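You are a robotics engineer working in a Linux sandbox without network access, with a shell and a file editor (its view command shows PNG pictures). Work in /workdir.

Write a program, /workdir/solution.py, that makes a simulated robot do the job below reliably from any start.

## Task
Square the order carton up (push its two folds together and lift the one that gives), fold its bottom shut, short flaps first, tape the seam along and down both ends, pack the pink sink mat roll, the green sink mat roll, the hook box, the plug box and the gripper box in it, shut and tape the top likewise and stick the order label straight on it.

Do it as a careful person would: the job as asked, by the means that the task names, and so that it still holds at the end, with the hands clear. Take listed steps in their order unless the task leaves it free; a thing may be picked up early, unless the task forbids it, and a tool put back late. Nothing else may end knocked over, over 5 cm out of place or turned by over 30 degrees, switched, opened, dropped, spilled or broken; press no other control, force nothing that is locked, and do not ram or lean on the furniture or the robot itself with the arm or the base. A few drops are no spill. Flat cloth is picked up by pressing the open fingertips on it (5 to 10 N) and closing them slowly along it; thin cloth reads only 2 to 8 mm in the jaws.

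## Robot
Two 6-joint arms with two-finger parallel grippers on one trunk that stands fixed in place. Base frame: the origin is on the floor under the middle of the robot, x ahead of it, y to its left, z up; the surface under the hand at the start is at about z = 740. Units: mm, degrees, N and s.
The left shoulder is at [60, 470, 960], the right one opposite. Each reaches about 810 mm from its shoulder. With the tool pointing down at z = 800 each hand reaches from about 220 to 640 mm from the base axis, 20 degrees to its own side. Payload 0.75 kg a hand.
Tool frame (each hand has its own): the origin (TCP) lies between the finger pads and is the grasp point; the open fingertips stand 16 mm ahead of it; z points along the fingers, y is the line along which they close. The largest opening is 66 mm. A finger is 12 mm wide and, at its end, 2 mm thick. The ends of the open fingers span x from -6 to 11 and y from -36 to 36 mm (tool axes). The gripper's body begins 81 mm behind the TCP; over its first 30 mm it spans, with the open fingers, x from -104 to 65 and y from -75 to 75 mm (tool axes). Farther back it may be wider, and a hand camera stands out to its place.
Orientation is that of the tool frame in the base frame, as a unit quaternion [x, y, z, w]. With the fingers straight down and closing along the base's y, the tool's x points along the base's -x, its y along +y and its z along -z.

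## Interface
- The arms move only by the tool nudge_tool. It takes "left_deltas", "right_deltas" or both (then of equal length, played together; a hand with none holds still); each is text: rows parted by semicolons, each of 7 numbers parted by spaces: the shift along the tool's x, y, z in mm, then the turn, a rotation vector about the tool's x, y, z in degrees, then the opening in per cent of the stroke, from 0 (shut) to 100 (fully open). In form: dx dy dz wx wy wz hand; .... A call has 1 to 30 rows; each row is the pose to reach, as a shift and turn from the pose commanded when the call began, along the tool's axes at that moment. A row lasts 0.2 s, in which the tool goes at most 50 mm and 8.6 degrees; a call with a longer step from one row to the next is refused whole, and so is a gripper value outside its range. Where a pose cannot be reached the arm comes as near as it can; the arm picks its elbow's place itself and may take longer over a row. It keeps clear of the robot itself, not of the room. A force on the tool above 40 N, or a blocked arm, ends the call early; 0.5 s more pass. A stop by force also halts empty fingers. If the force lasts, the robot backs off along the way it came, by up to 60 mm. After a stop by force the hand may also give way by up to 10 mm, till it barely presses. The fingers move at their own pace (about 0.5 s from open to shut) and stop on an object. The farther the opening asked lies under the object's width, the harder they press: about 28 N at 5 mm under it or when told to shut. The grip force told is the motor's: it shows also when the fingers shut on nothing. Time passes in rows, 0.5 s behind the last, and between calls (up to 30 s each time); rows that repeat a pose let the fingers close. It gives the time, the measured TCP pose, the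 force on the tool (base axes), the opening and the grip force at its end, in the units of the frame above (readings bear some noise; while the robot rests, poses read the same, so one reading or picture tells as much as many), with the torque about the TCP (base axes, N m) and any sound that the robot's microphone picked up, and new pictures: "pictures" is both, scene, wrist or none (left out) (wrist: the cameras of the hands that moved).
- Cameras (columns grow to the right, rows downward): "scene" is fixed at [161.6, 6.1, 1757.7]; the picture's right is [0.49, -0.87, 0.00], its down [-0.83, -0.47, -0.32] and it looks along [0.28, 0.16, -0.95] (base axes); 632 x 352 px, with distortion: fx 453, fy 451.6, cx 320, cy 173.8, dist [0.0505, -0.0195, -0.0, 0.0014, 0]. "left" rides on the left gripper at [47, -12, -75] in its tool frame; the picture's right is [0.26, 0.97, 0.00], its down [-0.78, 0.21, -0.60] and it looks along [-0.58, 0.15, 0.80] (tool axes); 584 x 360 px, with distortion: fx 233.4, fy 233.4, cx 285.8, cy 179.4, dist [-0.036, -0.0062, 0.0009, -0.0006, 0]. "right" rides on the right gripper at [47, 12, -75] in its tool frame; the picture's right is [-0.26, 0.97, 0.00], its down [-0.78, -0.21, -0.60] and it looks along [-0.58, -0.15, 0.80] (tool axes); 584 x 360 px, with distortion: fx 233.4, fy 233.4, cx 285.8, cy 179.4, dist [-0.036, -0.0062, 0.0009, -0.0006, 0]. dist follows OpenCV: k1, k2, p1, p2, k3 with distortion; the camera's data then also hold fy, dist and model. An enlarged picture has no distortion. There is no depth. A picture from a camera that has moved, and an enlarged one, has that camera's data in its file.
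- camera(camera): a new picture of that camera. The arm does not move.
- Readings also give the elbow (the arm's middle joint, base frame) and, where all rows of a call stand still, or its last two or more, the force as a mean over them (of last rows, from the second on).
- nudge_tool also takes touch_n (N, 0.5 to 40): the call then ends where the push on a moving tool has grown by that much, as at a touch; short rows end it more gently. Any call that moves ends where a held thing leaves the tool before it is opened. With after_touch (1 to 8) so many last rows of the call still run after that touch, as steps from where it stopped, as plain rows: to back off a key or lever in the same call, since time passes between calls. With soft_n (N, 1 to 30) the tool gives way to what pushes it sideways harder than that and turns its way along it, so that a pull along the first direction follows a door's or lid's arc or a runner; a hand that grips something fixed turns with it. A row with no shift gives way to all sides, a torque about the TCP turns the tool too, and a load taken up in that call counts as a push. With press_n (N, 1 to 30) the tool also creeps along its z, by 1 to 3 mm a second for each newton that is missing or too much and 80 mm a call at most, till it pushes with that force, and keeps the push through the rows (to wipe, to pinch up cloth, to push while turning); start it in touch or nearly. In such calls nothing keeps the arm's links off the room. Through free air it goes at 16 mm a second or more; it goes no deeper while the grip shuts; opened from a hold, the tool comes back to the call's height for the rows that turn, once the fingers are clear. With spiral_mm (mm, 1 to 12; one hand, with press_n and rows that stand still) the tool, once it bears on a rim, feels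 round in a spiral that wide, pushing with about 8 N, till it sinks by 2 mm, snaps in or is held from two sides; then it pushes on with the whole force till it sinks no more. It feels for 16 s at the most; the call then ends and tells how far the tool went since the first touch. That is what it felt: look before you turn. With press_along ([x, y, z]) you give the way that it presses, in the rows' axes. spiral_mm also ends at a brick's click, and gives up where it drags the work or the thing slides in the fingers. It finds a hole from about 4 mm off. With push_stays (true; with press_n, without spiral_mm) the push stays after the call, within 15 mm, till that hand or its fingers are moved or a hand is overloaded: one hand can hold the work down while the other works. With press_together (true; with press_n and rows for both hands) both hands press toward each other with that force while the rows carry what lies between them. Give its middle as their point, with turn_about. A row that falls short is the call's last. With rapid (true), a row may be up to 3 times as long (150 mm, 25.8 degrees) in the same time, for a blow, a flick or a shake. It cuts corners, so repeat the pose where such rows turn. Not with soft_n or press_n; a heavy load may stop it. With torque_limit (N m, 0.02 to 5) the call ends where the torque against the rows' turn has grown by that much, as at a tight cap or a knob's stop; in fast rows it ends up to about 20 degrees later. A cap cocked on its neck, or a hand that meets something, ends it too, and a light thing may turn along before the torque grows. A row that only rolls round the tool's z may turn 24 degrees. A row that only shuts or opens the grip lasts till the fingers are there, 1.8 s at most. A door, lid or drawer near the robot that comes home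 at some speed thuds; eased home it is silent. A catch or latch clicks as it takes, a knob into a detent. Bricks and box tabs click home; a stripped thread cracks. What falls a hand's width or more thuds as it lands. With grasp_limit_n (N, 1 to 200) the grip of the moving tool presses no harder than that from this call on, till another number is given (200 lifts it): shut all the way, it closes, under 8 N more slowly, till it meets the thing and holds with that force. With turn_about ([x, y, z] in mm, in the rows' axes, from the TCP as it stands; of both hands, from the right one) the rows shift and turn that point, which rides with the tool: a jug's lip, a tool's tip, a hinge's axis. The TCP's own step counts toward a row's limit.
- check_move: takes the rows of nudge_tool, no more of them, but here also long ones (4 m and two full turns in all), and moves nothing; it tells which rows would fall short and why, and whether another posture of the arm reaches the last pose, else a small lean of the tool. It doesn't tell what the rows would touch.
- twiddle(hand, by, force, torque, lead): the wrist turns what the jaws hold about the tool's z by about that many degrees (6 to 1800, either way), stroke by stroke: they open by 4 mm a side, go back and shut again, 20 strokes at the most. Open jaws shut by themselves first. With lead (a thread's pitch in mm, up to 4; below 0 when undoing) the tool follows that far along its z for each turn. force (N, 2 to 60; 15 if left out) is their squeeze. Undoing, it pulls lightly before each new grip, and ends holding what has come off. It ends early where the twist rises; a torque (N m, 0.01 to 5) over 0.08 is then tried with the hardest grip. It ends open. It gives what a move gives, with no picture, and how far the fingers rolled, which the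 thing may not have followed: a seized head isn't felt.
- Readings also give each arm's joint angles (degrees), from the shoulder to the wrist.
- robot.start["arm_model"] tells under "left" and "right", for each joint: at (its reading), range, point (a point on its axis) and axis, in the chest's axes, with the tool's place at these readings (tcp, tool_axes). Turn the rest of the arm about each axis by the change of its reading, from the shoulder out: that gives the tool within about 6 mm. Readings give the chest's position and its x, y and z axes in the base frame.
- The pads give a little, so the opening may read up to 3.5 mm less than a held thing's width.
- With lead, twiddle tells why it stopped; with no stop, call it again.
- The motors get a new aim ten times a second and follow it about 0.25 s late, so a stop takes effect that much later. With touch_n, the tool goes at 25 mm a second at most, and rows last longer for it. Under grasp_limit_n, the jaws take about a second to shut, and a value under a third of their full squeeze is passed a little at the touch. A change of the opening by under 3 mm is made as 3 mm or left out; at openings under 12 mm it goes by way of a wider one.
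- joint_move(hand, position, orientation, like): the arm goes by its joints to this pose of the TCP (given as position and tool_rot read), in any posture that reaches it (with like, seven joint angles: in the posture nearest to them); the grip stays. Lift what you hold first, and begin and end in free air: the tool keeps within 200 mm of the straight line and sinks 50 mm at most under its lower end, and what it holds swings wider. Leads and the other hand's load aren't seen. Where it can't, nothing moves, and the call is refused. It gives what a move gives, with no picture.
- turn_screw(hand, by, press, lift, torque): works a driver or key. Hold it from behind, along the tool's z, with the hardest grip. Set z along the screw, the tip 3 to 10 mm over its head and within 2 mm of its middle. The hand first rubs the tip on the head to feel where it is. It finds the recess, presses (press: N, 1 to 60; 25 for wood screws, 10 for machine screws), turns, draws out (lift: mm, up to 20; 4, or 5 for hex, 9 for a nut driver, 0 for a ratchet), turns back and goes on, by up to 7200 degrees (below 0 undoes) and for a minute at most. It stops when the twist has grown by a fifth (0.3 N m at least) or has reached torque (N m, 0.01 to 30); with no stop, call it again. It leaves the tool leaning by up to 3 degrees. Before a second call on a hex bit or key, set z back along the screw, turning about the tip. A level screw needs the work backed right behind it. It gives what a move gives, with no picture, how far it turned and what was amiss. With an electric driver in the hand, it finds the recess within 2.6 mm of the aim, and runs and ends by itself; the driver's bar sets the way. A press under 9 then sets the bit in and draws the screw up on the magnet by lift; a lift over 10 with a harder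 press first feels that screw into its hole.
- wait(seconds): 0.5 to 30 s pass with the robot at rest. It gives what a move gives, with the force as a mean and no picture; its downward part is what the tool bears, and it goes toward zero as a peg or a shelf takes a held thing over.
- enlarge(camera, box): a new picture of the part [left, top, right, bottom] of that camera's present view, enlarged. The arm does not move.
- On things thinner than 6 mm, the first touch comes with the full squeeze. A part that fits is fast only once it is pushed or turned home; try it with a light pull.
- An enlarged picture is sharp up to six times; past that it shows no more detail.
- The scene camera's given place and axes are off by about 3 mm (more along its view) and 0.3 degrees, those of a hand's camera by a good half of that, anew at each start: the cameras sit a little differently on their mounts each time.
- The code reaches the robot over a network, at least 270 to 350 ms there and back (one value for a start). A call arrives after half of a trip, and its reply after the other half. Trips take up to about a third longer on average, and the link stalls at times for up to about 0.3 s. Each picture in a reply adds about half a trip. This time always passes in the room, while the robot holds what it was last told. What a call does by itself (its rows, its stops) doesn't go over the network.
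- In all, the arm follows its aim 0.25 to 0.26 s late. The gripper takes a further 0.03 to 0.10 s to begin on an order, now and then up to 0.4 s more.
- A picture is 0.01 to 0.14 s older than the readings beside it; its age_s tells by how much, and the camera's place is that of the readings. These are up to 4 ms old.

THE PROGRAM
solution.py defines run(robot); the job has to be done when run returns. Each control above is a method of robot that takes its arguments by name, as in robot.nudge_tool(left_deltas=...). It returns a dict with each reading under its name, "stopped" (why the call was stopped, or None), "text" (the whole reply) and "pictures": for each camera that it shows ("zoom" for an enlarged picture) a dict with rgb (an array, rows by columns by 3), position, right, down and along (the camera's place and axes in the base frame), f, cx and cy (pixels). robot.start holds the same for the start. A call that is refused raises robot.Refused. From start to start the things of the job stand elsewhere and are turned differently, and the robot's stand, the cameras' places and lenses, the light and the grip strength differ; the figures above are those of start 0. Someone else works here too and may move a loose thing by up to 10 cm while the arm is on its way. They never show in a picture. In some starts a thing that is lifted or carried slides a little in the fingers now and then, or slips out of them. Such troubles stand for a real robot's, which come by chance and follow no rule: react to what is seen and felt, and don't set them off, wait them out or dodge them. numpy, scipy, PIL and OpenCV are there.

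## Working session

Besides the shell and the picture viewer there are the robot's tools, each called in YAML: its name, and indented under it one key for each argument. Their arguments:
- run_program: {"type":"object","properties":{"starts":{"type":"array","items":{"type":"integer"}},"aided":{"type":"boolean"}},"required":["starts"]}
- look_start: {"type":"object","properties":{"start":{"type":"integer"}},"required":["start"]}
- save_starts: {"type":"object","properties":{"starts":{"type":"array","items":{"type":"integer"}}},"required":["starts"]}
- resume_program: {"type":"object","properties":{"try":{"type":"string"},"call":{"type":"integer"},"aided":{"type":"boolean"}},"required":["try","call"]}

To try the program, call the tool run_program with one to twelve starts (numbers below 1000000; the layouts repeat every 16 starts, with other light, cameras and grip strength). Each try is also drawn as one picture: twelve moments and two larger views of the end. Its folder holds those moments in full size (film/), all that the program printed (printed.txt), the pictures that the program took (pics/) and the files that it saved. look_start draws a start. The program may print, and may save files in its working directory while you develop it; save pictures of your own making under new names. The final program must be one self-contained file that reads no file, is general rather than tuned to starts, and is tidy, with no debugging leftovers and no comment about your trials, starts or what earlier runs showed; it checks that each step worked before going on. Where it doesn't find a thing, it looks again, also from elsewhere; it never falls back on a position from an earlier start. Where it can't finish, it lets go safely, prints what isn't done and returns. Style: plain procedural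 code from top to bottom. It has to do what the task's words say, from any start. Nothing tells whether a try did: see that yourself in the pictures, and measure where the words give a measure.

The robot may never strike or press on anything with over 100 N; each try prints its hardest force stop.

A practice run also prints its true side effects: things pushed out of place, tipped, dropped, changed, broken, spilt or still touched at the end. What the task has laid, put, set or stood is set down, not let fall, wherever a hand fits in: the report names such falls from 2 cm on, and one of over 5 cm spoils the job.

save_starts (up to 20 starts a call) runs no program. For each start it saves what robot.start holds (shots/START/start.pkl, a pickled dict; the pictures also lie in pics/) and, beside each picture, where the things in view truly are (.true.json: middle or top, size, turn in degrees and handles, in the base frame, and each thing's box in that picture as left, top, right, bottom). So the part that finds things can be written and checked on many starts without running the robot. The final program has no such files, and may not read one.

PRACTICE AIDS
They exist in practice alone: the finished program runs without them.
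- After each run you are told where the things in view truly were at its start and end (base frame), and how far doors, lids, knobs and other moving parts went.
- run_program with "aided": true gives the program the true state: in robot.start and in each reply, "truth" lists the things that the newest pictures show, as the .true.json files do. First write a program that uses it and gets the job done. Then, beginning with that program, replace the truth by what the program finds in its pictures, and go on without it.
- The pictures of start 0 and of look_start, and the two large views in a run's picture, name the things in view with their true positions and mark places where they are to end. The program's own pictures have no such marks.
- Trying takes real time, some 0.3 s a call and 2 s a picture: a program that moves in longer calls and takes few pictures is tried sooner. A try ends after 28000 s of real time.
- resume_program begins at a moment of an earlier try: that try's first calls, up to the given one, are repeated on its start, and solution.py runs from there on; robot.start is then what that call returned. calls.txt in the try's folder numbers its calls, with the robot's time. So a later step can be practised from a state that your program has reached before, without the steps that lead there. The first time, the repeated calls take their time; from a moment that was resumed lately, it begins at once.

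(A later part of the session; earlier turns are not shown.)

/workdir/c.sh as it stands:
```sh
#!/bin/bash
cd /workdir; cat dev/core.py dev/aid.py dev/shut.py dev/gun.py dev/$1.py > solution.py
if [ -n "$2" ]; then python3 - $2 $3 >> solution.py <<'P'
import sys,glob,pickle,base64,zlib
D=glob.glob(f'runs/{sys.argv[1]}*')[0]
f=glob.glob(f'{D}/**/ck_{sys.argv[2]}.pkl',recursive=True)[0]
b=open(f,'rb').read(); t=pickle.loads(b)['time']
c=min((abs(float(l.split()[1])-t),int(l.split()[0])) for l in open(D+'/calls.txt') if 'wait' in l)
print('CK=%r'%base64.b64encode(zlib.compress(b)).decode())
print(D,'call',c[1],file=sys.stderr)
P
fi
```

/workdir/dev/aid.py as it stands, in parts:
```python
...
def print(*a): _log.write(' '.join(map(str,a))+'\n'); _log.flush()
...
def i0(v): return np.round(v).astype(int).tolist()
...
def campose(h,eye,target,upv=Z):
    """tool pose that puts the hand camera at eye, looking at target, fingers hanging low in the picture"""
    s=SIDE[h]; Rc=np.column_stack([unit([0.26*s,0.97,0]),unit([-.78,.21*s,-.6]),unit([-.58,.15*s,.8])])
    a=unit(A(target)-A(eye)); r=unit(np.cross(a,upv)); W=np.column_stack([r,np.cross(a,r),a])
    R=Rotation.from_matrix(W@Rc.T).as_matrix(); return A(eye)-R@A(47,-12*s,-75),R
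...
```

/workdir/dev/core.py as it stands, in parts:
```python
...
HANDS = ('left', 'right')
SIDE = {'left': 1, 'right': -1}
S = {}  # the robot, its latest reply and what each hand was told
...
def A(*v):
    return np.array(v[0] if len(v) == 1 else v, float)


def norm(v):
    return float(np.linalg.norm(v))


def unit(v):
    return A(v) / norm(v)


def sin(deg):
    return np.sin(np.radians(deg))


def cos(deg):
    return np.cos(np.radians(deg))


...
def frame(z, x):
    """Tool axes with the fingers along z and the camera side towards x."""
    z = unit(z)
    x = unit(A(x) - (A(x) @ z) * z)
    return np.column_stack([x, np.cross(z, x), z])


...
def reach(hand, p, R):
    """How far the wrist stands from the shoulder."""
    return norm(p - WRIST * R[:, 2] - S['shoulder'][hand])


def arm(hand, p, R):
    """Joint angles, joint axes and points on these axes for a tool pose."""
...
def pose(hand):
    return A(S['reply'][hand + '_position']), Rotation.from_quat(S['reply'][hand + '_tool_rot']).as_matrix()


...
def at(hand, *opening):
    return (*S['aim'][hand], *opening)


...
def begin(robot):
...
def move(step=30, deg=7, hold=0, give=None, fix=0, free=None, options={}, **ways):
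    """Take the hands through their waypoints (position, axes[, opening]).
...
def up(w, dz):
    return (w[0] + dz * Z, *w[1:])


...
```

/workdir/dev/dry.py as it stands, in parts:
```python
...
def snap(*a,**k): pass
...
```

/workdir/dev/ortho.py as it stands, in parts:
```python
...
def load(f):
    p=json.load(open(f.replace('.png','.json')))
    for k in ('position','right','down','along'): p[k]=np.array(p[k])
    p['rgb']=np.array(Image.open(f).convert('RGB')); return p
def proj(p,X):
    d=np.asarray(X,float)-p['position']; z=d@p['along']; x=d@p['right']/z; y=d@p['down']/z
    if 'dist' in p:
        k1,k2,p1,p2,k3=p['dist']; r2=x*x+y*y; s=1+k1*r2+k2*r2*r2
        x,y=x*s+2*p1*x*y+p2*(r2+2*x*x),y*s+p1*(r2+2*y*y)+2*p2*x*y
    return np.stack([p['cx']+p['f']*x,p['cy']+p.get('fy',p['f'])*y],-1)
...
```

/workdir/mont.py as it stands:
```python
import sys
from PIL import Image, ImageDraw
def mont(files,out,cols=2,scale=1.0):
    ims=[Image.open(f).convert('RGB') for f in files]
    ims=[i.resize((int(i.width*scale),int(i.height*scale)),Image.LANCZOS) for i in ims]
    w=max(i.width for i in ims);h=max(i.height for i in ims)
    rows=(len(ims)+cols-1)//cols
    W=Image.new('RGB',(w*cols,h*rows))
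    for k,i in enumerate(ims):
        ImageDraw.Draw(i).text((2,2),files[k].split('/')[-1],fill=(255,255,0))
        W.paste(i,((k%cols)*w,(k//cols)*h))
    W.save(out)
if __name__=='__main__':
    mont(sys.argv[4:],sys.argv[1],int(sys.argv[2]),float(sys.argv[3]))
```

View /workdir/start0/pics/000_scene.png

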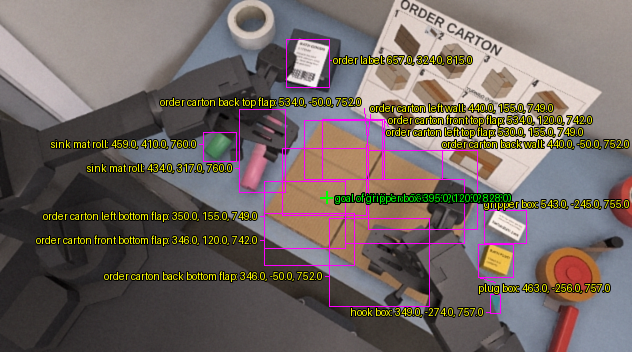

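View /workdir/pics/all0.png

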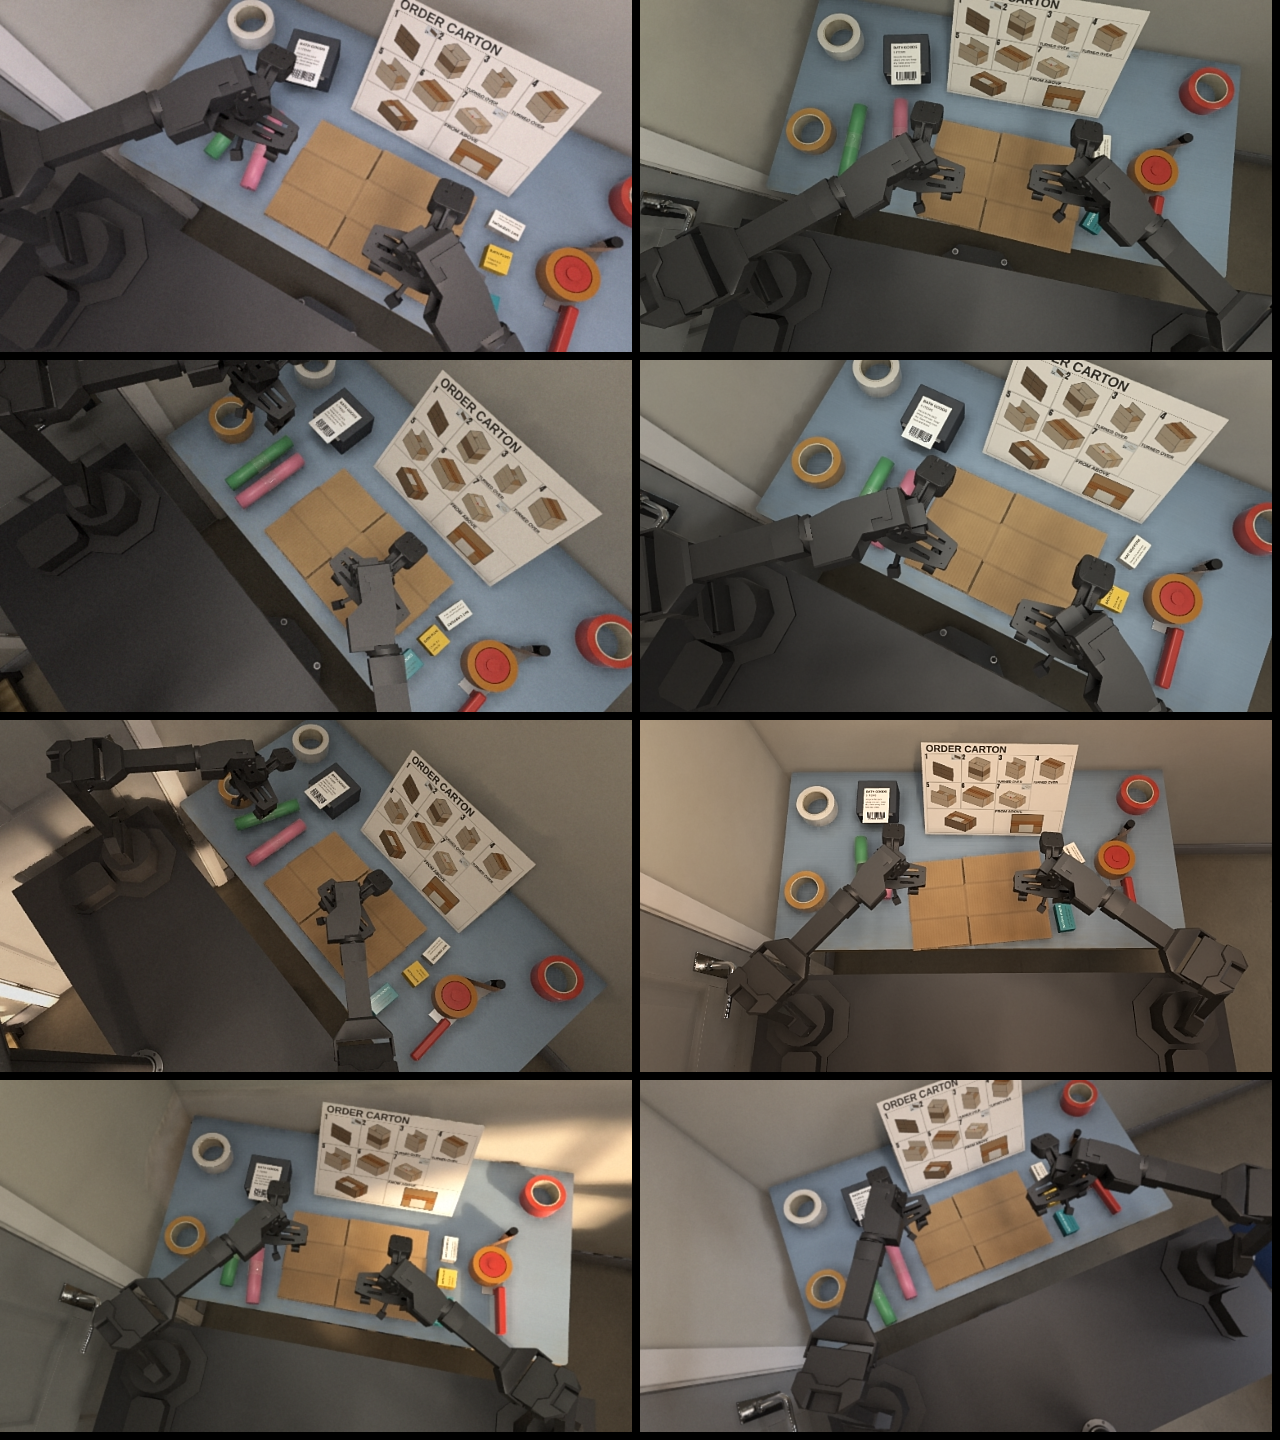

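```bash
cd /workdir; cat > dev/pnp.py <<'E'
import sys,json,glob,numpy as np,itertools
sys.path.insert(0,'/workdir/dev')
from ortho import load,proj
from scipy.optimize import least_squares
from scipy.spatial.transform import Rotation as Ro
def corners(t):
    c=np.array(t['centre']); R=Ro.from_euler('z',t['yaw'],degrees=True).as_matrix()
    return c+(np.array(list(itertools.product((-.5,.5),repeat=3)))*t['size'])@R.T
def moved(p,x):
    R=Ro.from_rotvec(np.radians(x[3:])).as_matrix(); q=dict(p); q['position']=p['position']+x[:3]
    for k in('right','down','along'): q[k]=R@p[k]
    return q
def bb(p,t):
    uv=proj(p,corners(t)); return np.r_[uv.min(0),uv.max(0)]
if __name__=='__main__':
  for s in (0,1,15):
    for cam in('scene','left','right'):
        f=f'/workdir/shots/{s}/pics/000_{cam}.png'; p=load(f); T=json.load(open(f.replace('.png','.true.json')))['things']
        for t in T:
            if 'box' in t and 'size' in t and 'centre' in t: print(s,cam,t['name'],t['box'],np.round(np.array(t['box'])-bb(p,t),1))
E
python3 dev/pnp.py
```

```text
0 scene sink mat roll [239, 109, 285, 192] [ 2.1 -0.   0.  -3. ]
0 scene sink mat roll [203, 132, 236, 161] [  3.   45.6 -30.4  -4.1]
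0 scene hook box [490, 294, 500, 313] [ 26.7   3.1   1.1 -24.3]
0 scene plug box [478, 244, 513, 277] [ 1.4 -1.3  1.6 -1. ]
0 scene gripper box [484, 210, 526, 243] [ 2.1 -0.8  1.9 -1.8]
0 scene order label [286, 39, 329, 87] [ 2.6 -3.2  1.  -3.3]
0 left sink mat roll [283, 52, 321, 172] [-15.1  -2.8 -19.5  -3.3]
0 left sink mat roll [310, 87, 381, 190] [-15.    0.6 -22.2  -4.3]
0 left plug box [-36, 51, -27, 70] [  5.9   5.6 -28.2 -11.5]
0 left gripper box [-43, 82, -8, 118] [-12.2  -9.1 -31.4  -7.7]
0 left order label [252, 209, 291, 248] [-16.5  -1.9 -16.7  -0.4]
0 left stock tape roll [370, 112, 442, 173] [ -7.4   6.2 -35.2 -11.8]
0 right sink mat roll [519, 27, 578, 126] [ 10.6   0.6  19.  -23.8]
0 right sink mat roll [565, 38, 612, 115] [ 26.8   0.7   4.7 -37.8]
0 right hook box [169, 80, 222, 134] [  7.4 -14.3   6.7 -15.2]
0 right plug box [212, 141, 246, 175] [  7.3 -12.    4.3 -13.1]
0 right gripper box [228, 174, 264, 197] [  4.5 -10.3   3.3 -13.8]
0 right order label [501, 201, 512, 237] [  0.4  19.3 -32.7   5.9]
1 scene sink mat roll [252, 98, 268, 138] [  0.9   1.   -2.3 -35.4]
1 scene sink mat roll [198, 103, 228, 177] [ 1.6  1.5 -2.6 -2.4]
1 scene hook box [439, 212, 462, 235] [ -0.6  14.5 -13.6   0.7]
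1 scene gripper box [452, 135, 471, 159] [-0.   2.3 -1.5 -3.4]
1 scene order label [251, 43, 281, 85] [-1.1  1.  -0.8  1.3]
1 scene red tape gun [486, 133, 553, 216] [ 12.6  12.6  -3.9 -35.3]
1 left sink mat roll [313, 115, 351, 214] [ 5.8 10.8  1.7  7.2]
1 left sink mat roll [390, 113, 435, 166] [ 32.8  12.6   0.9 -38.1]
1 left hook box [-9, -15, 49, 63] [15.9 -2.9 24.5  8.9]
1 left plug box [5, 66, 60, 111] [17.9  3.1 19.4  6.2]
1 left order label [292, 233, 332, 269] [4.  6.5 4.5 8.5]
1 left red tape gun [-42, 37, 16, 107] [  19.9   44.1 -293.6  -87.1]
1 right sink mat roll [526, -4, 590, 131] [ -9.6 -14.6  -1.6 -22.1]
1 right sink mat roll [590, 58, 611, 109] [199.9  44.4 -17.1 -18.4]
1 right hook box [156, 72, 204, 137] [-3.9 13.6 -1.7 11.4]
1 right plug box [190, 138, 234, 177] [-0.2  9.2 -1.8  6.2]
1 right gripper box [218, 174, 256, 217] [ 0.9  8.2 -0.1  8. ]
1 right red tape gun [70, 98, 178, 254] [ 28.7  28.5 -36.2   9. ]
15 scene sink mat roll [242, 141, 265, 210] [ 0.3  3.3 -5.   1.1]
15 scene sink mat roll [220, 137, 244, 207] [ 4.6  3.1 -1.3  1.9]
15 scene hook box [431, 218, 450, 242] [ 1.2 10.7 -1.4  2.4]
15 scene plug box [435, 182, 454, 200] [ 2.6  2.  -0.6 -2.1]
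15 scene gripper box [437, 150, 455, 177] [ 0.3  2.3 -0.2  1.7]
15 scene order label [244, 81, 277, 120] [0.2 2.4 0.1 1.7]
15 scene label feeder [239, 72, 287, 119] [ 1.   3.  -0.6 -2.2]
15 left sink mat roll [291, 26, 369, 177] [  0.8 -13.3  -3.2 -11.7]
15 left sink mat roll [333, 44, 426, 186] [  1.6 -12.7  -2.8 -11.3]
15 left gripper box [-42, 92, -28, 115] [ 13.9  -1.8 -16.8 -30.7]
15 left order label [270, 215, 329, 261] [ 1.2 -8.6 -0.2 -9.4]
15 left label feeder [256, 196, 333, 268] [  1.5  -4.5  -3.2 -11.3]
15 right sink mat roll [514, -30, 611, 123] [-2.   6.4 40.7  2.7]
15 right sink mat roll [561, 5, 611, 112] [52.1 29.6  8.   0.5]
15 right hook box [130, 49, 197, 119] [ 1.6 -3.6  2.1 -2.8]
15 right plug box [172, 121, 219, 156] [ 2.9 -2.4  1.9 -9.7]
15 right gripper box [211, 162, 237, 204] [14.6 -1.9  1.6 -2.1]
15 right order label [525, 197, 550, 217] [  4.7  43.8 -40.6   0.9]
15 right label feeder [484, 197, 551, 229] [  5.9  56.6 -45.1   0.3]
```

```bash
cd /workdir; cat > dev/e30.py <<'E'
def run(robot):
    begin(robot); rng=np.random.default_rng(1); data=[]
    D=frame(-Z,-X)
    park={'left':(A(250,450,1120),D),'right':(A(250,-500,1120),D)}
    move(**{h:[up(at(h),20),park[h]] for h in HANDS})
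    def keep(tag,p):
        data.append(dict(tag=tag,pic=p,reply={k:v for k,v in S['reply'].items() if k not in('pictures',)}))
    r=robot.camera(camera='scene'); S['scene']=r['pictures']['scene']; S['reply']={**S['reply'],'truth':r.get('truth',[])}; keep('scene',S['scene'])
    for P,w in (((730,-20,870),110),((650,330,815),50),((440,-250,775),70),((440,20,750),130)): keep('zoom',snap(P,w))
    for h in HANDS:
        s=SIDE[h]; W=[]
        while len(W)<24:
            eye=A(rng.uniform(200,450),s*rng.uniform(-20,480),rng.uniform(1000,1250)); tg=A(720,-20,860)+rng.uniform(-110,110,3)
            p,R=campose(h,eye,tg,unit(rng.normal(size=3)+A(0,0,-.7)))
            q=arm(h,p,R)[0]
            if reach(h,p,R)<570 and reach(h,p,R)>250 and abs(q[3])<160 and 15<q[4]<118 and abs(q[5])<165 and p[2]>980 and p[0]<520 and (p-200*R[:,2])[2]>980: W.append((p,R,q))
        q0=arm(h,*pose(h))[0]
        while W:
            i=int(np.argmin([norm(w[2]-q0) for w in W])); p,R,q0=W.pop(i)
            try: S['reply']=robot.joint_move(hand=h,position=p.tolist(),orientation=Rotation.from_matrix(R).as_quat().tolist())
            except robot.Refused as e: print('refused',e); continue
            keep(h,robot.camera(camera=h)['pictures'][h]); print(h,i0(q0),S['reply'][h+'_joint angles'])
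        S['reply']=robot.joint_move(hand=h,position=park[h][0].tolist(),orientation=Rotation.from_matrix(D).as_quat().tolist())
    pickle.dump(data,open('data.pkl','wb'))
E
./c.sh e30
```

```text
(no output)
```

run_program:
  starts: [0,1,7]
  aided: true

```text
start 0: the program ran to its end; ended at 118 s after 104 calls; force stops 0; side effects: none; picture: runs/053_start0/film.png
truly, at the start (base frame, mm): sink mat roll middle [434.0, 317.0, 760.0], turned -169.0 degrees; order carton inside top [395.0, 120.0, 828.0], turned -90.0 degrees; sink mat roll middle [459.0, 410.0, 760.0], turned 176.0 degrees; hook box middle [349.0, -274.0, 757.0], turned 10.0 degrees; plug box middle [463.0, -256.0, 757.0], turned -83.0 degrees; gripper box middle [543.0, -245.0, 755.0], turned 88.0 degrees; order label middle [657.0, 324.0, 815.0], turned -77.0 degrees; order carton left bottom flap middle [350.0, 155.0, 749.0], turned to 0.0 degrees (shut 90.0, open 0.0); order carton back bottom flap middle [346.0, -50.0, 752.0], turned to 0.0 degrees (shut 90.0, open 0.0); order carton left wall middle [440.0, 155.0, 749.0], turned to 2.0 degrees (shut 90.0, open 0.0); order carton front bottom flap middle [346.0, 120.0, 742.0], turned to 0.0 degrees (shut 90.0, open 0.0); order carton back wall middle [440.0, -50.0, 752.0], turned to 178.0 degrees (shut 90.0, open 0.0); order carton left top flap middle [530.0, 155.0, 749.0], turned to 0.0 degrees (shut 90.0, open 0.0); order carton front top flap middle [534.0, 120.0, 742.0], turned to 0.0 degrees (shut 90.0, open 0.0); order carton back top flap middle [534.0, -50.0, 752.0], turned to 0.0 degrees (shut 90.0, open 0.0); stock tape roll middle [430.0, 530.0, 764.0], turned -90.0 degrees
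truly, at the end (base frame, mm): order carton middle [440.0, 120.0, 742.0], turned -90.0 degrees; sink mat roll middle [434.0, 317.0, 760.0], turned -169.0 degrees; order carton inside top [395.0, 120.0, 828.0], turned -90.0 degrees; sink mat roll middle [459.0, 410.0, 760.0], turned 176.0 degrees; hook box middle [349.0, -274.0, 757.0], turned 10.0 degrees; plug box middle [463.0, -256.0, 757.0], turned -83.0 degrees; gripper box middle [543.0, -245.0, 755.0], turned 88.0 degrees; order label middle [657.0, 324.0, 815.0], turned -77.0 degrees; door lever middle [139.0, 672.0, 1021.0], turned to -0.0 degrees (shut 0.0, open 40.0); stock tape roll middle [430.0, 530.0, 764.0], turned -90.0 degrees; red tape gun middle [468.0, -403.0, 769.0], turned 3.0 degrees
truly, parts that move: order carton left bottom flap turns from 90 (shut) to 0 (open) degrees: 0 at the start, 0 to 0 on the way, 0 at the end; order carton back bottom flap turns from 90 (shut) to 0 (open) degrees: 0 at the start, 0 to 0 on the way, 0 at the end; order carton left wall turns from 90 (shut) to 0 (open) degrees: 2 at the start, 2 to 2 on the way, 2 at the end; order carton front bottom flap turns from 90 (shut) to 0 (open) degrees: 0 at the start, 0 to 0 on the way, 0 at the end; order carton back wall turns from 90 (shut) to 0 (open) degrees: 178 at the start, 178 to 178 on the way, 178 at the end; order carton left top flap turns from 90 (shut) to 0 (open) degrees: 0 at the start, 0 to 0 on the way, 0 at the end; order carton front top flap turns from 90 (shut) to 0 (open) degrees: 0 at the start, 0 to 0 on the way, 0 at the end; order carton back top flap turns from 90 (shut) to 0 (open) degrees: 0 at the start, 0 to 0 on the way, 0 at the end

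start 1: the program ran to its end; ended at 125 s after 104 calls; force stops 0; side effects: none; picture: runs/053_start1/film.png
truly, at the start (base frame, mm): sink mat roll middle [464.0, 300.0, 760.0], turned -169.0 degrees; order carton inside top [351.0, 92.0, 828.0], turned -93.0 degrees; sink mat roll middle [426.0, 419.0, 760.0], turned 2.0 degrees; hook box middle [350.0, -241.0, 757.0], turned -23.0 degrees; plug box middle [447.0, -239.0, 757.0], turned -1.0 degrees; gripper box middle [533.0, -231.0, 755.0], turned 5.0 degrees; order label middle [645.0, 316.0, 815.0], turned -77.0 degrees; order carton back bottom flap middle [294.0, -75.0, 752.0], turned to 0.0 degrees (shut 90.0, open 0.0); order carton back wall middle [388.0, -80.0, 752.0], turned to 178.0 degrees (shut 90.0, open 0.0); order carton back top flap middle [482.0, -84.0, 752.0], turned to 0.0 degrees (shut 90.0, open 0.0); order carton left bottom flap middle [308.0, 129.0, 749.0], turned to 0.0 degrees (shut 90.0, open 0.0); order carton front bottom flap middle [302.0, 94.0, 742.0], turned to 0.0 degrees (shut 90.0, open 0.0); order carton left wall middle [397.0, 125.0, 749.0], turned to 2.0 degrees (shut 90.0, open 0.0); order carton front top flap middle [490.0, 86.0, 742.0], turned to 0.0 degrees (shut 90.0, open 0.0); order carton left top flap middle [487.0, 121.0, 749.0], turned to 0.0 degrees (shut 90.0, open 0.0); red tape gun middle [454.0, -369.0, 769.0], turned -5.0 degrees
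truly, at the end (base frame, mm): order carton middle [396.0, 90.0, 742.0], turned -93.0 degrees; sink mat roll middle [464.0, 300.0, 760.0], turned -169.0 degrees; order carton inside top [351.0, 92.0, 828.0], turned -93.0 degrees; sink mat roll middle [426.0, 419.0, 760.0], turned 2.0 degrees; hook box middle [350.0, -241.0, 757.0], turned -23.0 degrees; plug box middle [447.0, -239.0, 757.0], turned -1.0 degrees; gripper box middle [533.0, -231.0, 755.0], turned 5.0 degrees; order label middle [645.0, 316.0, 815.0], turned -77.0 degrees; door lever middle [139.0, 672.0, 1021.0], turned to -0.0 degrees (shut 0.0, open 40.0); stock tape roll middle [430.0, 530.0, 764.0], turned -90.0 degrees; red tape gun middle [454.0, -369.0, 769.0], turned -5.0 degrees
truly, parts that move: order carton back bottom flap turns from 90 (shut) to 0 (open) degrees: 0 at the start, 0 to 0 on the way, 0 at the end; order carton back wall turns from 90 (shut) to 0 (open) degrees: 178 at the start, 178 to 178 on the way, 178 at the end; order carton back top flap turns from 90 (shut) to 0 (open) degrees: 0 at the start, 0 to 0 on the way, 0 at the end; order carton left bottom flap turns from 90 (shut) to 0 (open) degrees: 0 at the start, 0 to 0 on the way, 0 at the end; order carton front bottom flap turns from 90 (shut) to 0 (open) degrees: 0 at the start, 0 to 0 on the way, 0 at the end; order carton left wall turns from 90 (shut) to 0 (open) degrees: 2 at the start, 2 to 2 on the way, 2 at the end; order carton front top flap turns from 90 (shut) to 0 (open) degrees: 0 at the start, 0 to 0 on the way, 0 at the end; order carton left top flap turns from 90 (shut) to 0 (open) degrees: 0 at the start, 0 to 0 on the way, 0 at the end

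start 7: the program ran to its end; ended at 124 s after 104 calls; force stops 0; side effects: none; picture: runs/053_start7/film.png
truly, at the start (base frame, mm): sink mat roll middle [410.0, 310.0, 760.0], turned 0.0 degrees; order carton inside top [395.0, 120.0, 828.0], turned -90.0 degrees; sink mat roll middle [363.0, 403.0, 760.0], turned -174.0 degrees; hook box middle [345.0, -230.0, 757.0], turned 0.0 degrees; plug box middle [440.0, -230.0, 757.0], turned 0.0 degrees; gripper box middle [530.0, -230.0, 755.0], turned 0.0 degrees; order label middle [620.0, 330.0, 815.0], turned -90.0 degrees; order carton left wall middle [440.0, 155.0, 749.0], turned to 2.0 degrees (shut 90.0, open 0.0); order carton left bottom flap middle [350.0, 155.0, 749.0], turned to 0.0 degrees (shut 90.0, open 0.0); order carton left top flap middle [530.0, 155.0, 749.0], turned to 0.0 degrees (shut 90.0, open 0.0); order carton back bottom flap middle [346.0, -50.0, 752.0], turned to 0.0 degrees (shut 90.0, open 0.0); order carton front bottom flap middle [346.0, 120.0, 742.0], turned to 0.0 degrees (shut 90.0, open 0.0); order carton front top flap middle [534.0, 120.0, 742.0], turned to 0.0 degrees (shut 90.0, open 0.0); order carton back wall middle [440.0, -50.0, 752.0], turned to 178.0 degrees (shut 90.0, open 0.0); label feeder middle [646.0, 330.0, 777.0], turned -90.0 degrees; order carton back top flap middle [534.0, -50.0, 752.0], turned to 0.0 degrees (shut 90.0, open 0.0)
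truly, at the end (base frame, mm): order carton middle [440.0, 120.0, 742.0], turned -90.0 degrees; sink mat roll middle [410.0, 310.0, 760.0], turned 0.0 degrees; order carton inside top [395.0, 120.0, 828.0], turned -90.0 degrees; sink mat roll middle [363.0, 403.0, 760.0], turned -174.0 degrees; hook box middle [345.0, -230.0, 757.0], turned 0.0 degrees; plug box middle [440.0, -230.0, 757.0], turned 0.0 degrees; gripper box middle [530.0, -230.0, 755.0], turned 0.0 degrees; order label middle [620.0, 330.0, 815.0], turned -90.0 degrees; door lever middle [139.0, 672.0, 1021.0], turned to -0.0 degrees (shut 0.0, open 40.0); stock tape roll middle [430.0, 530.0, 764.0], turned -90.0 degrees; red tape gun middle [458.0, -358.0, 769.0], turned 5.0 degrees
truly, parts that move: order carton left wall turns from 90 (shut) to 0 (open) degrees: 2 at the start, 2 to 2 on the way, 2 at the end; order carton left bottom flap turns from 90 (shut) to 0 (open) degrees: 0 at the start, 0 to 0 on the way, 0 at the end; order carton left top flap turns from 90 (shut) to 0 (open) degrees: 0 at the start, 0 to 0 on the way, 0 at the end; order carton back bottom flap turns from 90 (shut) to 0 (open) degrees: 0 at the start, 0 to 0 on the way, 0 at the end; order carton front bottom flap turns from 90 (shut) to 0 (open) degrees: 0 at the start, 0 to 0 on the way, 0 at the end; order carton front top flap turns from 90 (shut) to 0 (open) degrees: 0 at the start, 0 to 0 on the way, 0 at the end; order carton back wall turns from 90 (shut) to 0 (open) degrees: 178 at the start, 178 to 178 on the way, 178 at the end; order carton back top flap turns from 90 (shut) to 0 (open) degrees: 0 at the start, 0 to 0 on the way, 0 at the end
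```

```bash
cd /workdir; head -5 runs/053_start0/log.txt; python3 mont.py pics/m.png 4 0.75 $(ls runs/053_start7/pics/*.png | grep -v 000_ | sed -n '1,5p;6~4p'); python3 - <<'E'
import pickle
d=pickle.load(open('runs/053_start7/data.pkl','rb'))
for t in d[1]['reply']['truth']+d[0]['reply']['truth']: 
    if 'carton' not in t['name']: print(t)
print({k:v for k,v in d[1]['pic'].items() if k!='rgb'}, d[1]['pic']['rgb'].shape)
E
```

```text
left [-32, -2, 99, -9, 63, 16] [32.3, -12.7, 0.0, 110.3, 8.8, 63.6, -15.7]
left [-18, -4, 105, -15, 55, 41] [17.9, -14.0, 0.0, 116.4, 14.9, 55.3, -41.0]
left [3, -8, 117, -37, 49, 84] [-2.4, -18.5, 0.0, 128.6, 36.4, 49.9, -83.6]
left [0, -10, 125, -67, 66, 57] [-0.1, -20.5, 0.0, 136.5, 66.5, 65.2, -57.5]
left [8, 23, 100, -78, 93, 33] [-7.8, 12.3, 0.0, 112.0, 77.0, 92.4, -33.2]
{'name': 'sink mat roll', 'centre': [410.0, 310.0, 760.0], 'size': [200.0, 40.0, 40.0], 'yaw': 0.0, 'tilt': 0, 'foot_top_z': [740.0, 780.0]}
{'name': 'sink mat roll', 'centre': [363.0, 403.0, 760.0], 'size': [200.0, 40.0, 40.0], 'yaw': -174.0, 'tilt': 0, 'foot_top_z': [740.0, 780.0]}
{'name': 'hook box', 'centre': [345.0, -230.0, 757.0], 'size': [80.0, 45.0, 35.0], 'yaw': 0.0, 'tilt': 0, 'foot_top_z': [740.0, 775.0]}
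{'name': 'plug box', 'centre': [440.0, -230.0, 757.0], 'size': [50.0, 50.0, 35.0], 'yaw': 0.0, 'tilt': 0, 'foot_top_z': [740.0, 775.0]}
{'name': 'gripper box', 'centre': [530.0, -230.0, 755.0], 'size': [70.0, 40.0, 30.0], 'yaw': 0.0, 'tilt': 0, 'foot_top_z': [740.0, 770.0]}
{'name': 'order label', 'centre': [620.0, 330.0, 815.0], 'size': [76.0, 114.0, 0.0], 'yaw': -90.0, 'tilt': 0, 'foot_top_z': [814.0, 816.0]}
{'name': 'door lever', 'centre': [139.0, 672.0, 1021.0], 'handles': [[108.0, 594.0, 1022.0]], 'moves': 'turns', 'axis': [0.0, -1.0, 0.0], 'pivot': [178.0, 652.0, 1020.0], 'now': -0.0, 'shut_open': [0.0, 40.0]}
{'name': 'stock tape roll', 'centre': [430.0, 530.0, 764.0], 'size': [116.0, 116.0, 48.0], 'yaw': -90.0, 'tilt': 0, 'foot_top_z': [740.0, 788.0]}
{'name': 'red tape gun', 'centre': [458.0, -358.0, 769.0], 'size': [307.0, 125.0, 58.0], 'yaw': 5.0, 'tilt': 0, 'foot_top_z': [740.0, 798.0], 'handles': [[367.0, -383.0, 769.0]]}
{'name': 'sink mat roll', 'centre': [410.0, 310.0, 760.0], 'size': [200.0, 40.0, 40.0], 'yaw': 0.0, 'tilt': 0, 'foot_top_z': [740.0, 780.0]}
{'name': 'sink mat roll', 'centre': [363.0, 403.0, 760.0], 'size': [200.0, 40.0, 40.0], 'yaw': -174.0, 'tilt': 0, 'foot_top_z': [740.0, 780.0]}
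{'name': 'hook box', 'centre': [345.0, -230.0, 757.0], 'size': [80.0, 45.0, 35.0], 'yaw': 0.0, 'tilt': 0, 'foot_top_z': [740.0, 775.0]}
{'name': 'plug box', 'centre': [440.0, -230.0, 757.0], 'size': [50.0, 50.0, 35.0], 'yaw': 0.0, 'tilt': 0, 'foot_top_z': [740.0, 775.0]}
{'name': 'gripper box', 'centre': [530.0, -230.0, 755.0], 'size': [70.0, 40.0, 30.0], 'yaw': 0.0, 'tilt': 0, 'foot_top_z': [740.0, 770.0]}
{'name': 'order label', 'centre': [620.0, 330.0, 815.0], 'size': [76.0, 114.0, 0.0], 'yaw': -90.0, 'tilt': 0, 'foot_top_z': [814.0, 816.0]}
{'name': 'door lever', 'centre': [139.0, 672.0, 1021.0], 'handles': [[108.0, 594.0, 1022.0]], 'moves': 'turns', 'axis': [0.0, -1.0, 0.0], 'pivot': [178.0, 652.0, 1020.0], 'now': -0.0, 'shut_open': [0.0, 40.0]}
{'name': 'stock tape roll', 'centre': [430.0, 530.0, 764.0], 'size': [116.0, 116.0, 48.0], 'yaw': -90.0, 'tilt': 0, 'foot_top_z': [740.0, 788.0]}
{'name': 'red tape gun', 'centre': [458.0, -358.0, 769.0], 'size': [307.0, 125.0, 58.0], 'yaw': 5.0, 'tilt': 0, 'foot_top_z': [740.0, 798.0], 'handles': [[367.0, -383.0, 769.0]]}
{'position': array([ 134.2,  229.9, 1752.8]), 'right': array([-0.397 , -0.9178,  0.    ]), 'down': array([-0.8844,  0.3825, -0.2675]), 'along': array([ 0.2455, -0.1062, -0.9636]), 'f': 1108.6, 'cx': 324.8, 'cy': 585.5, 'age_s': 0.1} (351, 632, 3)
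```

View /workdir/pics/m.png

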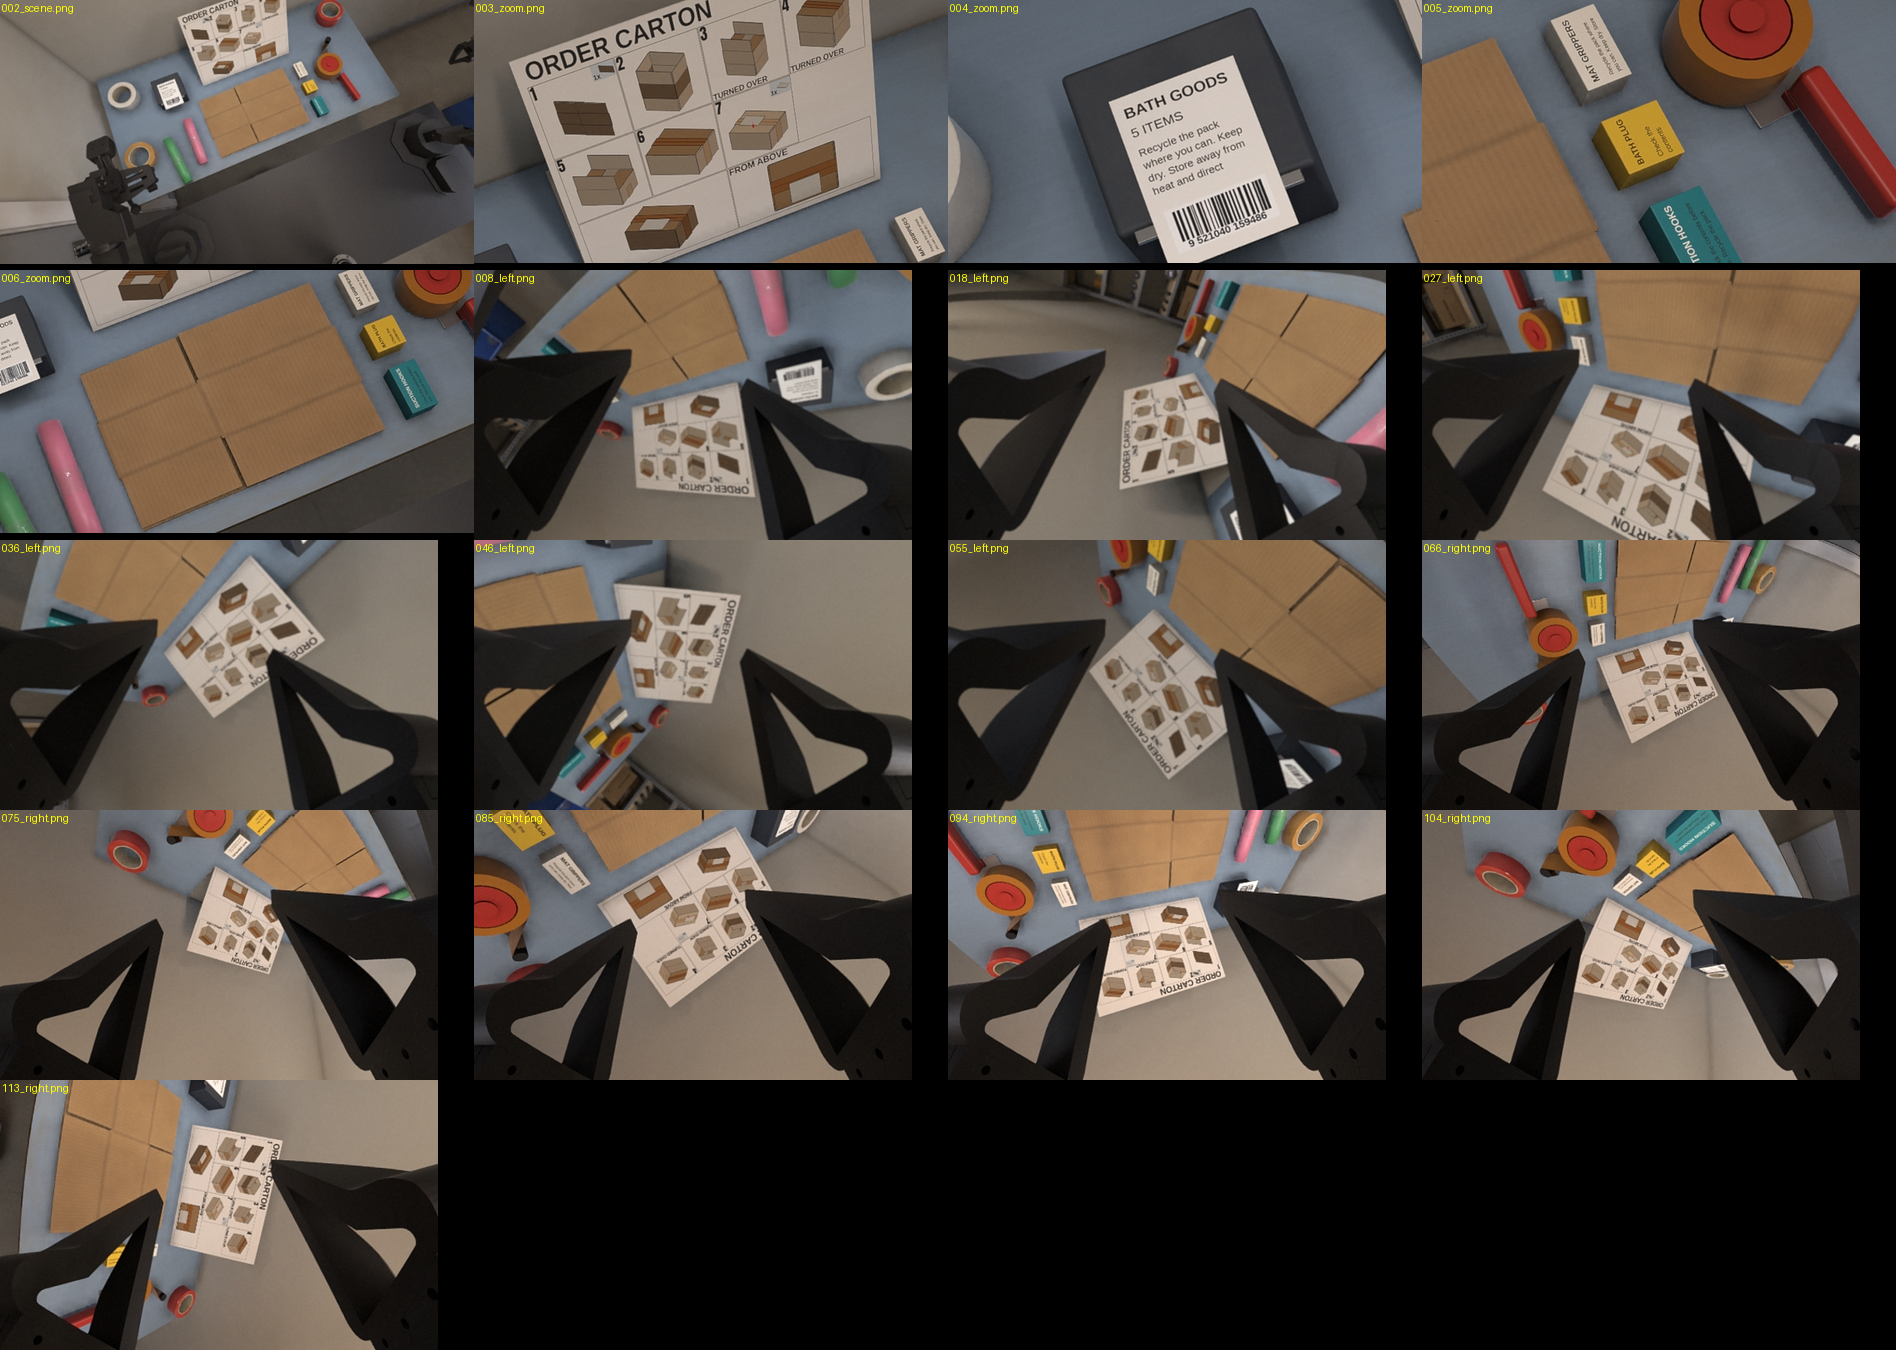

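```bash
cd /workdir; cat > dev/cal1.py <<'E'
import pickle,sys,os
os.chdir('/tmp')
exec(open('/workdir/dev/core.py').read())
from scipy.optimize import least_squares
S['shoulder']={h:A(60,470*SIDE[h],960) for h in HANDS}
def project(cam,P):
    d=A(P)-cam['position']; z=np.maximum(d@cam['along'],1); x=d@cam['right']/z; y=d@cam['down']/z
    if 'dist' in cam:
        k1,k2,p1,p2,k3=cam['dist']; r2=np.minimum(x*x+y*y,4); s=1+r2*(k1+r2*(k2+r2*k3))
        x,y=x*s+2*p1*x*y+p2*(r2+2*x*x),y*s+p1*(r2+2*y*y)+2*p2*x*y
    return np.stack([cam['cx']+cam['f']*x,cam['cy']+cam.get('fy',cam['f'])*y],-1)
def rays(cam,uv):
    K=A([[cam['f'],0,cam['cx']],[0,cam.get('fy',cam['f']),cam['cy']],[0,0,1]])
    xy=cv2.undistortPoints(A(uv).reshape(-1,1,2),K,A(cam.get('dist',[0]*5))).reshape(-1,2)
    return xy[:,:1]*cam['right']+xy[:,1:]*cam['down']+cam['along']
def onplane(cam,uv,P,n):
    r=rays(cam,uv); return cam['position']+r*(((P-cam['position'])@n)/(r@n))[:,None]
P0=A(734,-20,872); V0=A(sin(36),0,cos(36)); N0=np.cross(-Y,V0); K=0.7
def sheet(uv): return P0+(uv[...,:1]/K-280)*-Y-(uv[...,1:]/K-230)*V0
def rect(cam):
    g=np.stack(np.meshgrid(np.arange(560*K),np.arange(460*K)),-1); m=project(cam,sheet(g)).astype(np.float32)
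    im=cv2.cvtColor(cam['rgb'],cv2.COLOR_RGB2GRAY); sc=cam['f']/norm(cam['position']-P0)/K
    if sc>1: im=cv2.GaussianBlur(im,(0,0),.5*sc)
    return cv2.remap(im,m[...,0],m[...,1],cv2.INTER_CUBIC)
sift=cv2.SIFT_create(contrastThreshold=.02)
def match(ref,cam):
    im=rect(cam); k0,d0=sift.detectAndCompute(ref,None); k1,d1=sift.detectAndCompute(im,None)
    a=A([k.pt for k in k0]); b=A([k.pt for k in k1])
    mask=(np.linalg.norm(a[:,None]-b,axis=2)<80*K).astype(np.uint8)
    ms=[m[0] for m in cv2.BFMatcher().knnMatch(d0,d1,2,mask=mask) if len(m)==2 and m[0].distance<.8*m[1].distance]
    if len(ms)<10: return
    H,inl=cv2.findHomography(a[[m.queryIdx for m in ms]],b[[m.trainIdx for m in ms]],cv2.RANSAC,2)
    if H is None or inl.sum()<10: return
    w=cv2.warpPerspective(im,H,ref.shape[::-1],flags=cv2.INTER_CUBIC|cv2.WARP_INVERSE_MAP)
    out=[]; rb=cv2.GaussianBlur(ref,(0,0),.8)
    for x,y in cv2.goodFeaturesToTrack(rb,120,.03,10,blockSize=9).reshape(-1,2).astype(int):
        if min(x,y)<14 or x>ref.shape[1]-15 or y>ref.shape[0]-15: continue
        c=cv2.matchTemplate(w[y-13:y+14,x-13:x+14],rb[y-10:y+11,x-10:x+11],cv2.TM_CCOEFF_NORMED); i,j=np.unravel_index(c.argmax(),c.shape)
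        if c.max()>.9 and 0<i<6 and 0<j<6:
            pk=lambda l,m,r:.5*(l-r)/(l-2*m+r)
            out.append((x,y,x+j-3+pk(*c[i,j-1:j+2]),y+i-3+pk(*c[i-1:i+2,j])))
    if len(out)<12: return
    out=A(out); b=cv2.perspectiveTransform(out[None,:,2:],H)[0]
    H2,inl2=cv2.findHomography(out[:,:2],b,cv2.RANSAC,.8); k=inl2[:,0]>0
    return sheet(out[k,:2]),project(cam,sheet(b[k])),int(inl.sum())
def load(s):
    d=pickle.load(open(f'/workdir/runs/053_start{s}/data.pkl','rb')); z=d[1]['pic']; ref=rect(z); V=[]
    for e in d[5:]:
        m=match(ref,e['pic']); h=e['tag']
        if m is None: continue
        p=A(e['reply'][h+'_position']); R=Rotation.from_quat(e['reply'][h+'_tool_rot']).as_matrix()
        V.append(dict(h=h,p=p,R=R,cam={k:v for k,v in e['pic'].items() if k!='rgb'},ref=project(z,m[0]),uv=m[1],n=m[2],q=e['reply'][h+'_joint angles']))
    return {k:v for k,v in z.items() if k!='rgb'},V
if __name__=='__main__':
    for s in (0,1,7):
        z,V=load(s); print(s,len(V),[(v['n'],len(v['uv'])) for v in V]); pickle.dump((z,V),open(f'/tmp/cal{s}.pkl','wb'))
E
time python3 dev/cal1.py
```

```text
0 48 [(71, 66), (56, 75), (52, 73), (86, 73), (110, 78), (149, 82), (148, 82), (141, 59), (140, 64), (139, 75), (80, 79), (101, 83), (125, 79), (141, 67), (115, 74), (78, 79), (90, 74), (44, 70), (89, 70), (114, 81), (148, 84), (165, 85), (159, 71), (160, 84), (70, 69), (124, 87), (93, 79), (65, 75), (66, 61), (78, 80), (95, 75), (109, 80), (124, 71), (114, 55), (154, 85), (161, 69), (119, 87), (128, 82), (99, 75), (75, 68), (72, 79), (126, 81), (124, 88), (117, 86), (126, 90), (61, 71), (167, 80), (83, 72)]
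1 48 [(132, 83), (104, 79), (82, 71), (78, 67), (47, 61), (85, 74), (149, 88), (112, 65), (121, 61), (124, 68), (114, 83), (128, 85), (133, 80), (100, 56), (110, 75), (102, 80), (110, 80), (84, 79), (116, 66), (118, 75), (142, 82), (138, 82), (128, 65), (142, 82), (95, 76), (114, 77), (92, 80), (85, 75), (69, 63), (99, 78), (124, 82), (118, 79), (134, 75), (104, 56), (141, 83), (118, 64), (132, 85), (139, 82), (116, 77), (107, 84), (96, 86), (139, 86), (122, 88), (141, 86), (119, 86), (84, 79), (127, 77), (117, 80)]
7 48 [(71, 81), (52, 73), (41, 67), (57, 62), (60, 71), (90, 88), (92, 89), (95, 65), (78, 62), (123, 76), (67, 77), (60, 82), (74, 78), (139, 73), (109, 84), (77, 84), (82, 80), (48, 62), (57, 66), (71, 89), (83, 93), (103, 94), (148, 85), (100, 91), (115, 92), (143, 91), (126, 88), (106, 85), (88, 72), (113, 88), (141, 83), (177, 96), (143, 80), (123, 61), (181, 87), (143, 69), (156, 93), (158, 92), (127, 71), (122, 85), (119, 84), (161, 92), (153, 95), (151, 95), (146, 91), (94, 74), (155, 81), (164, 87)]
real	0m12.338s
user	0m15.224s
sys	0m1.001s
```

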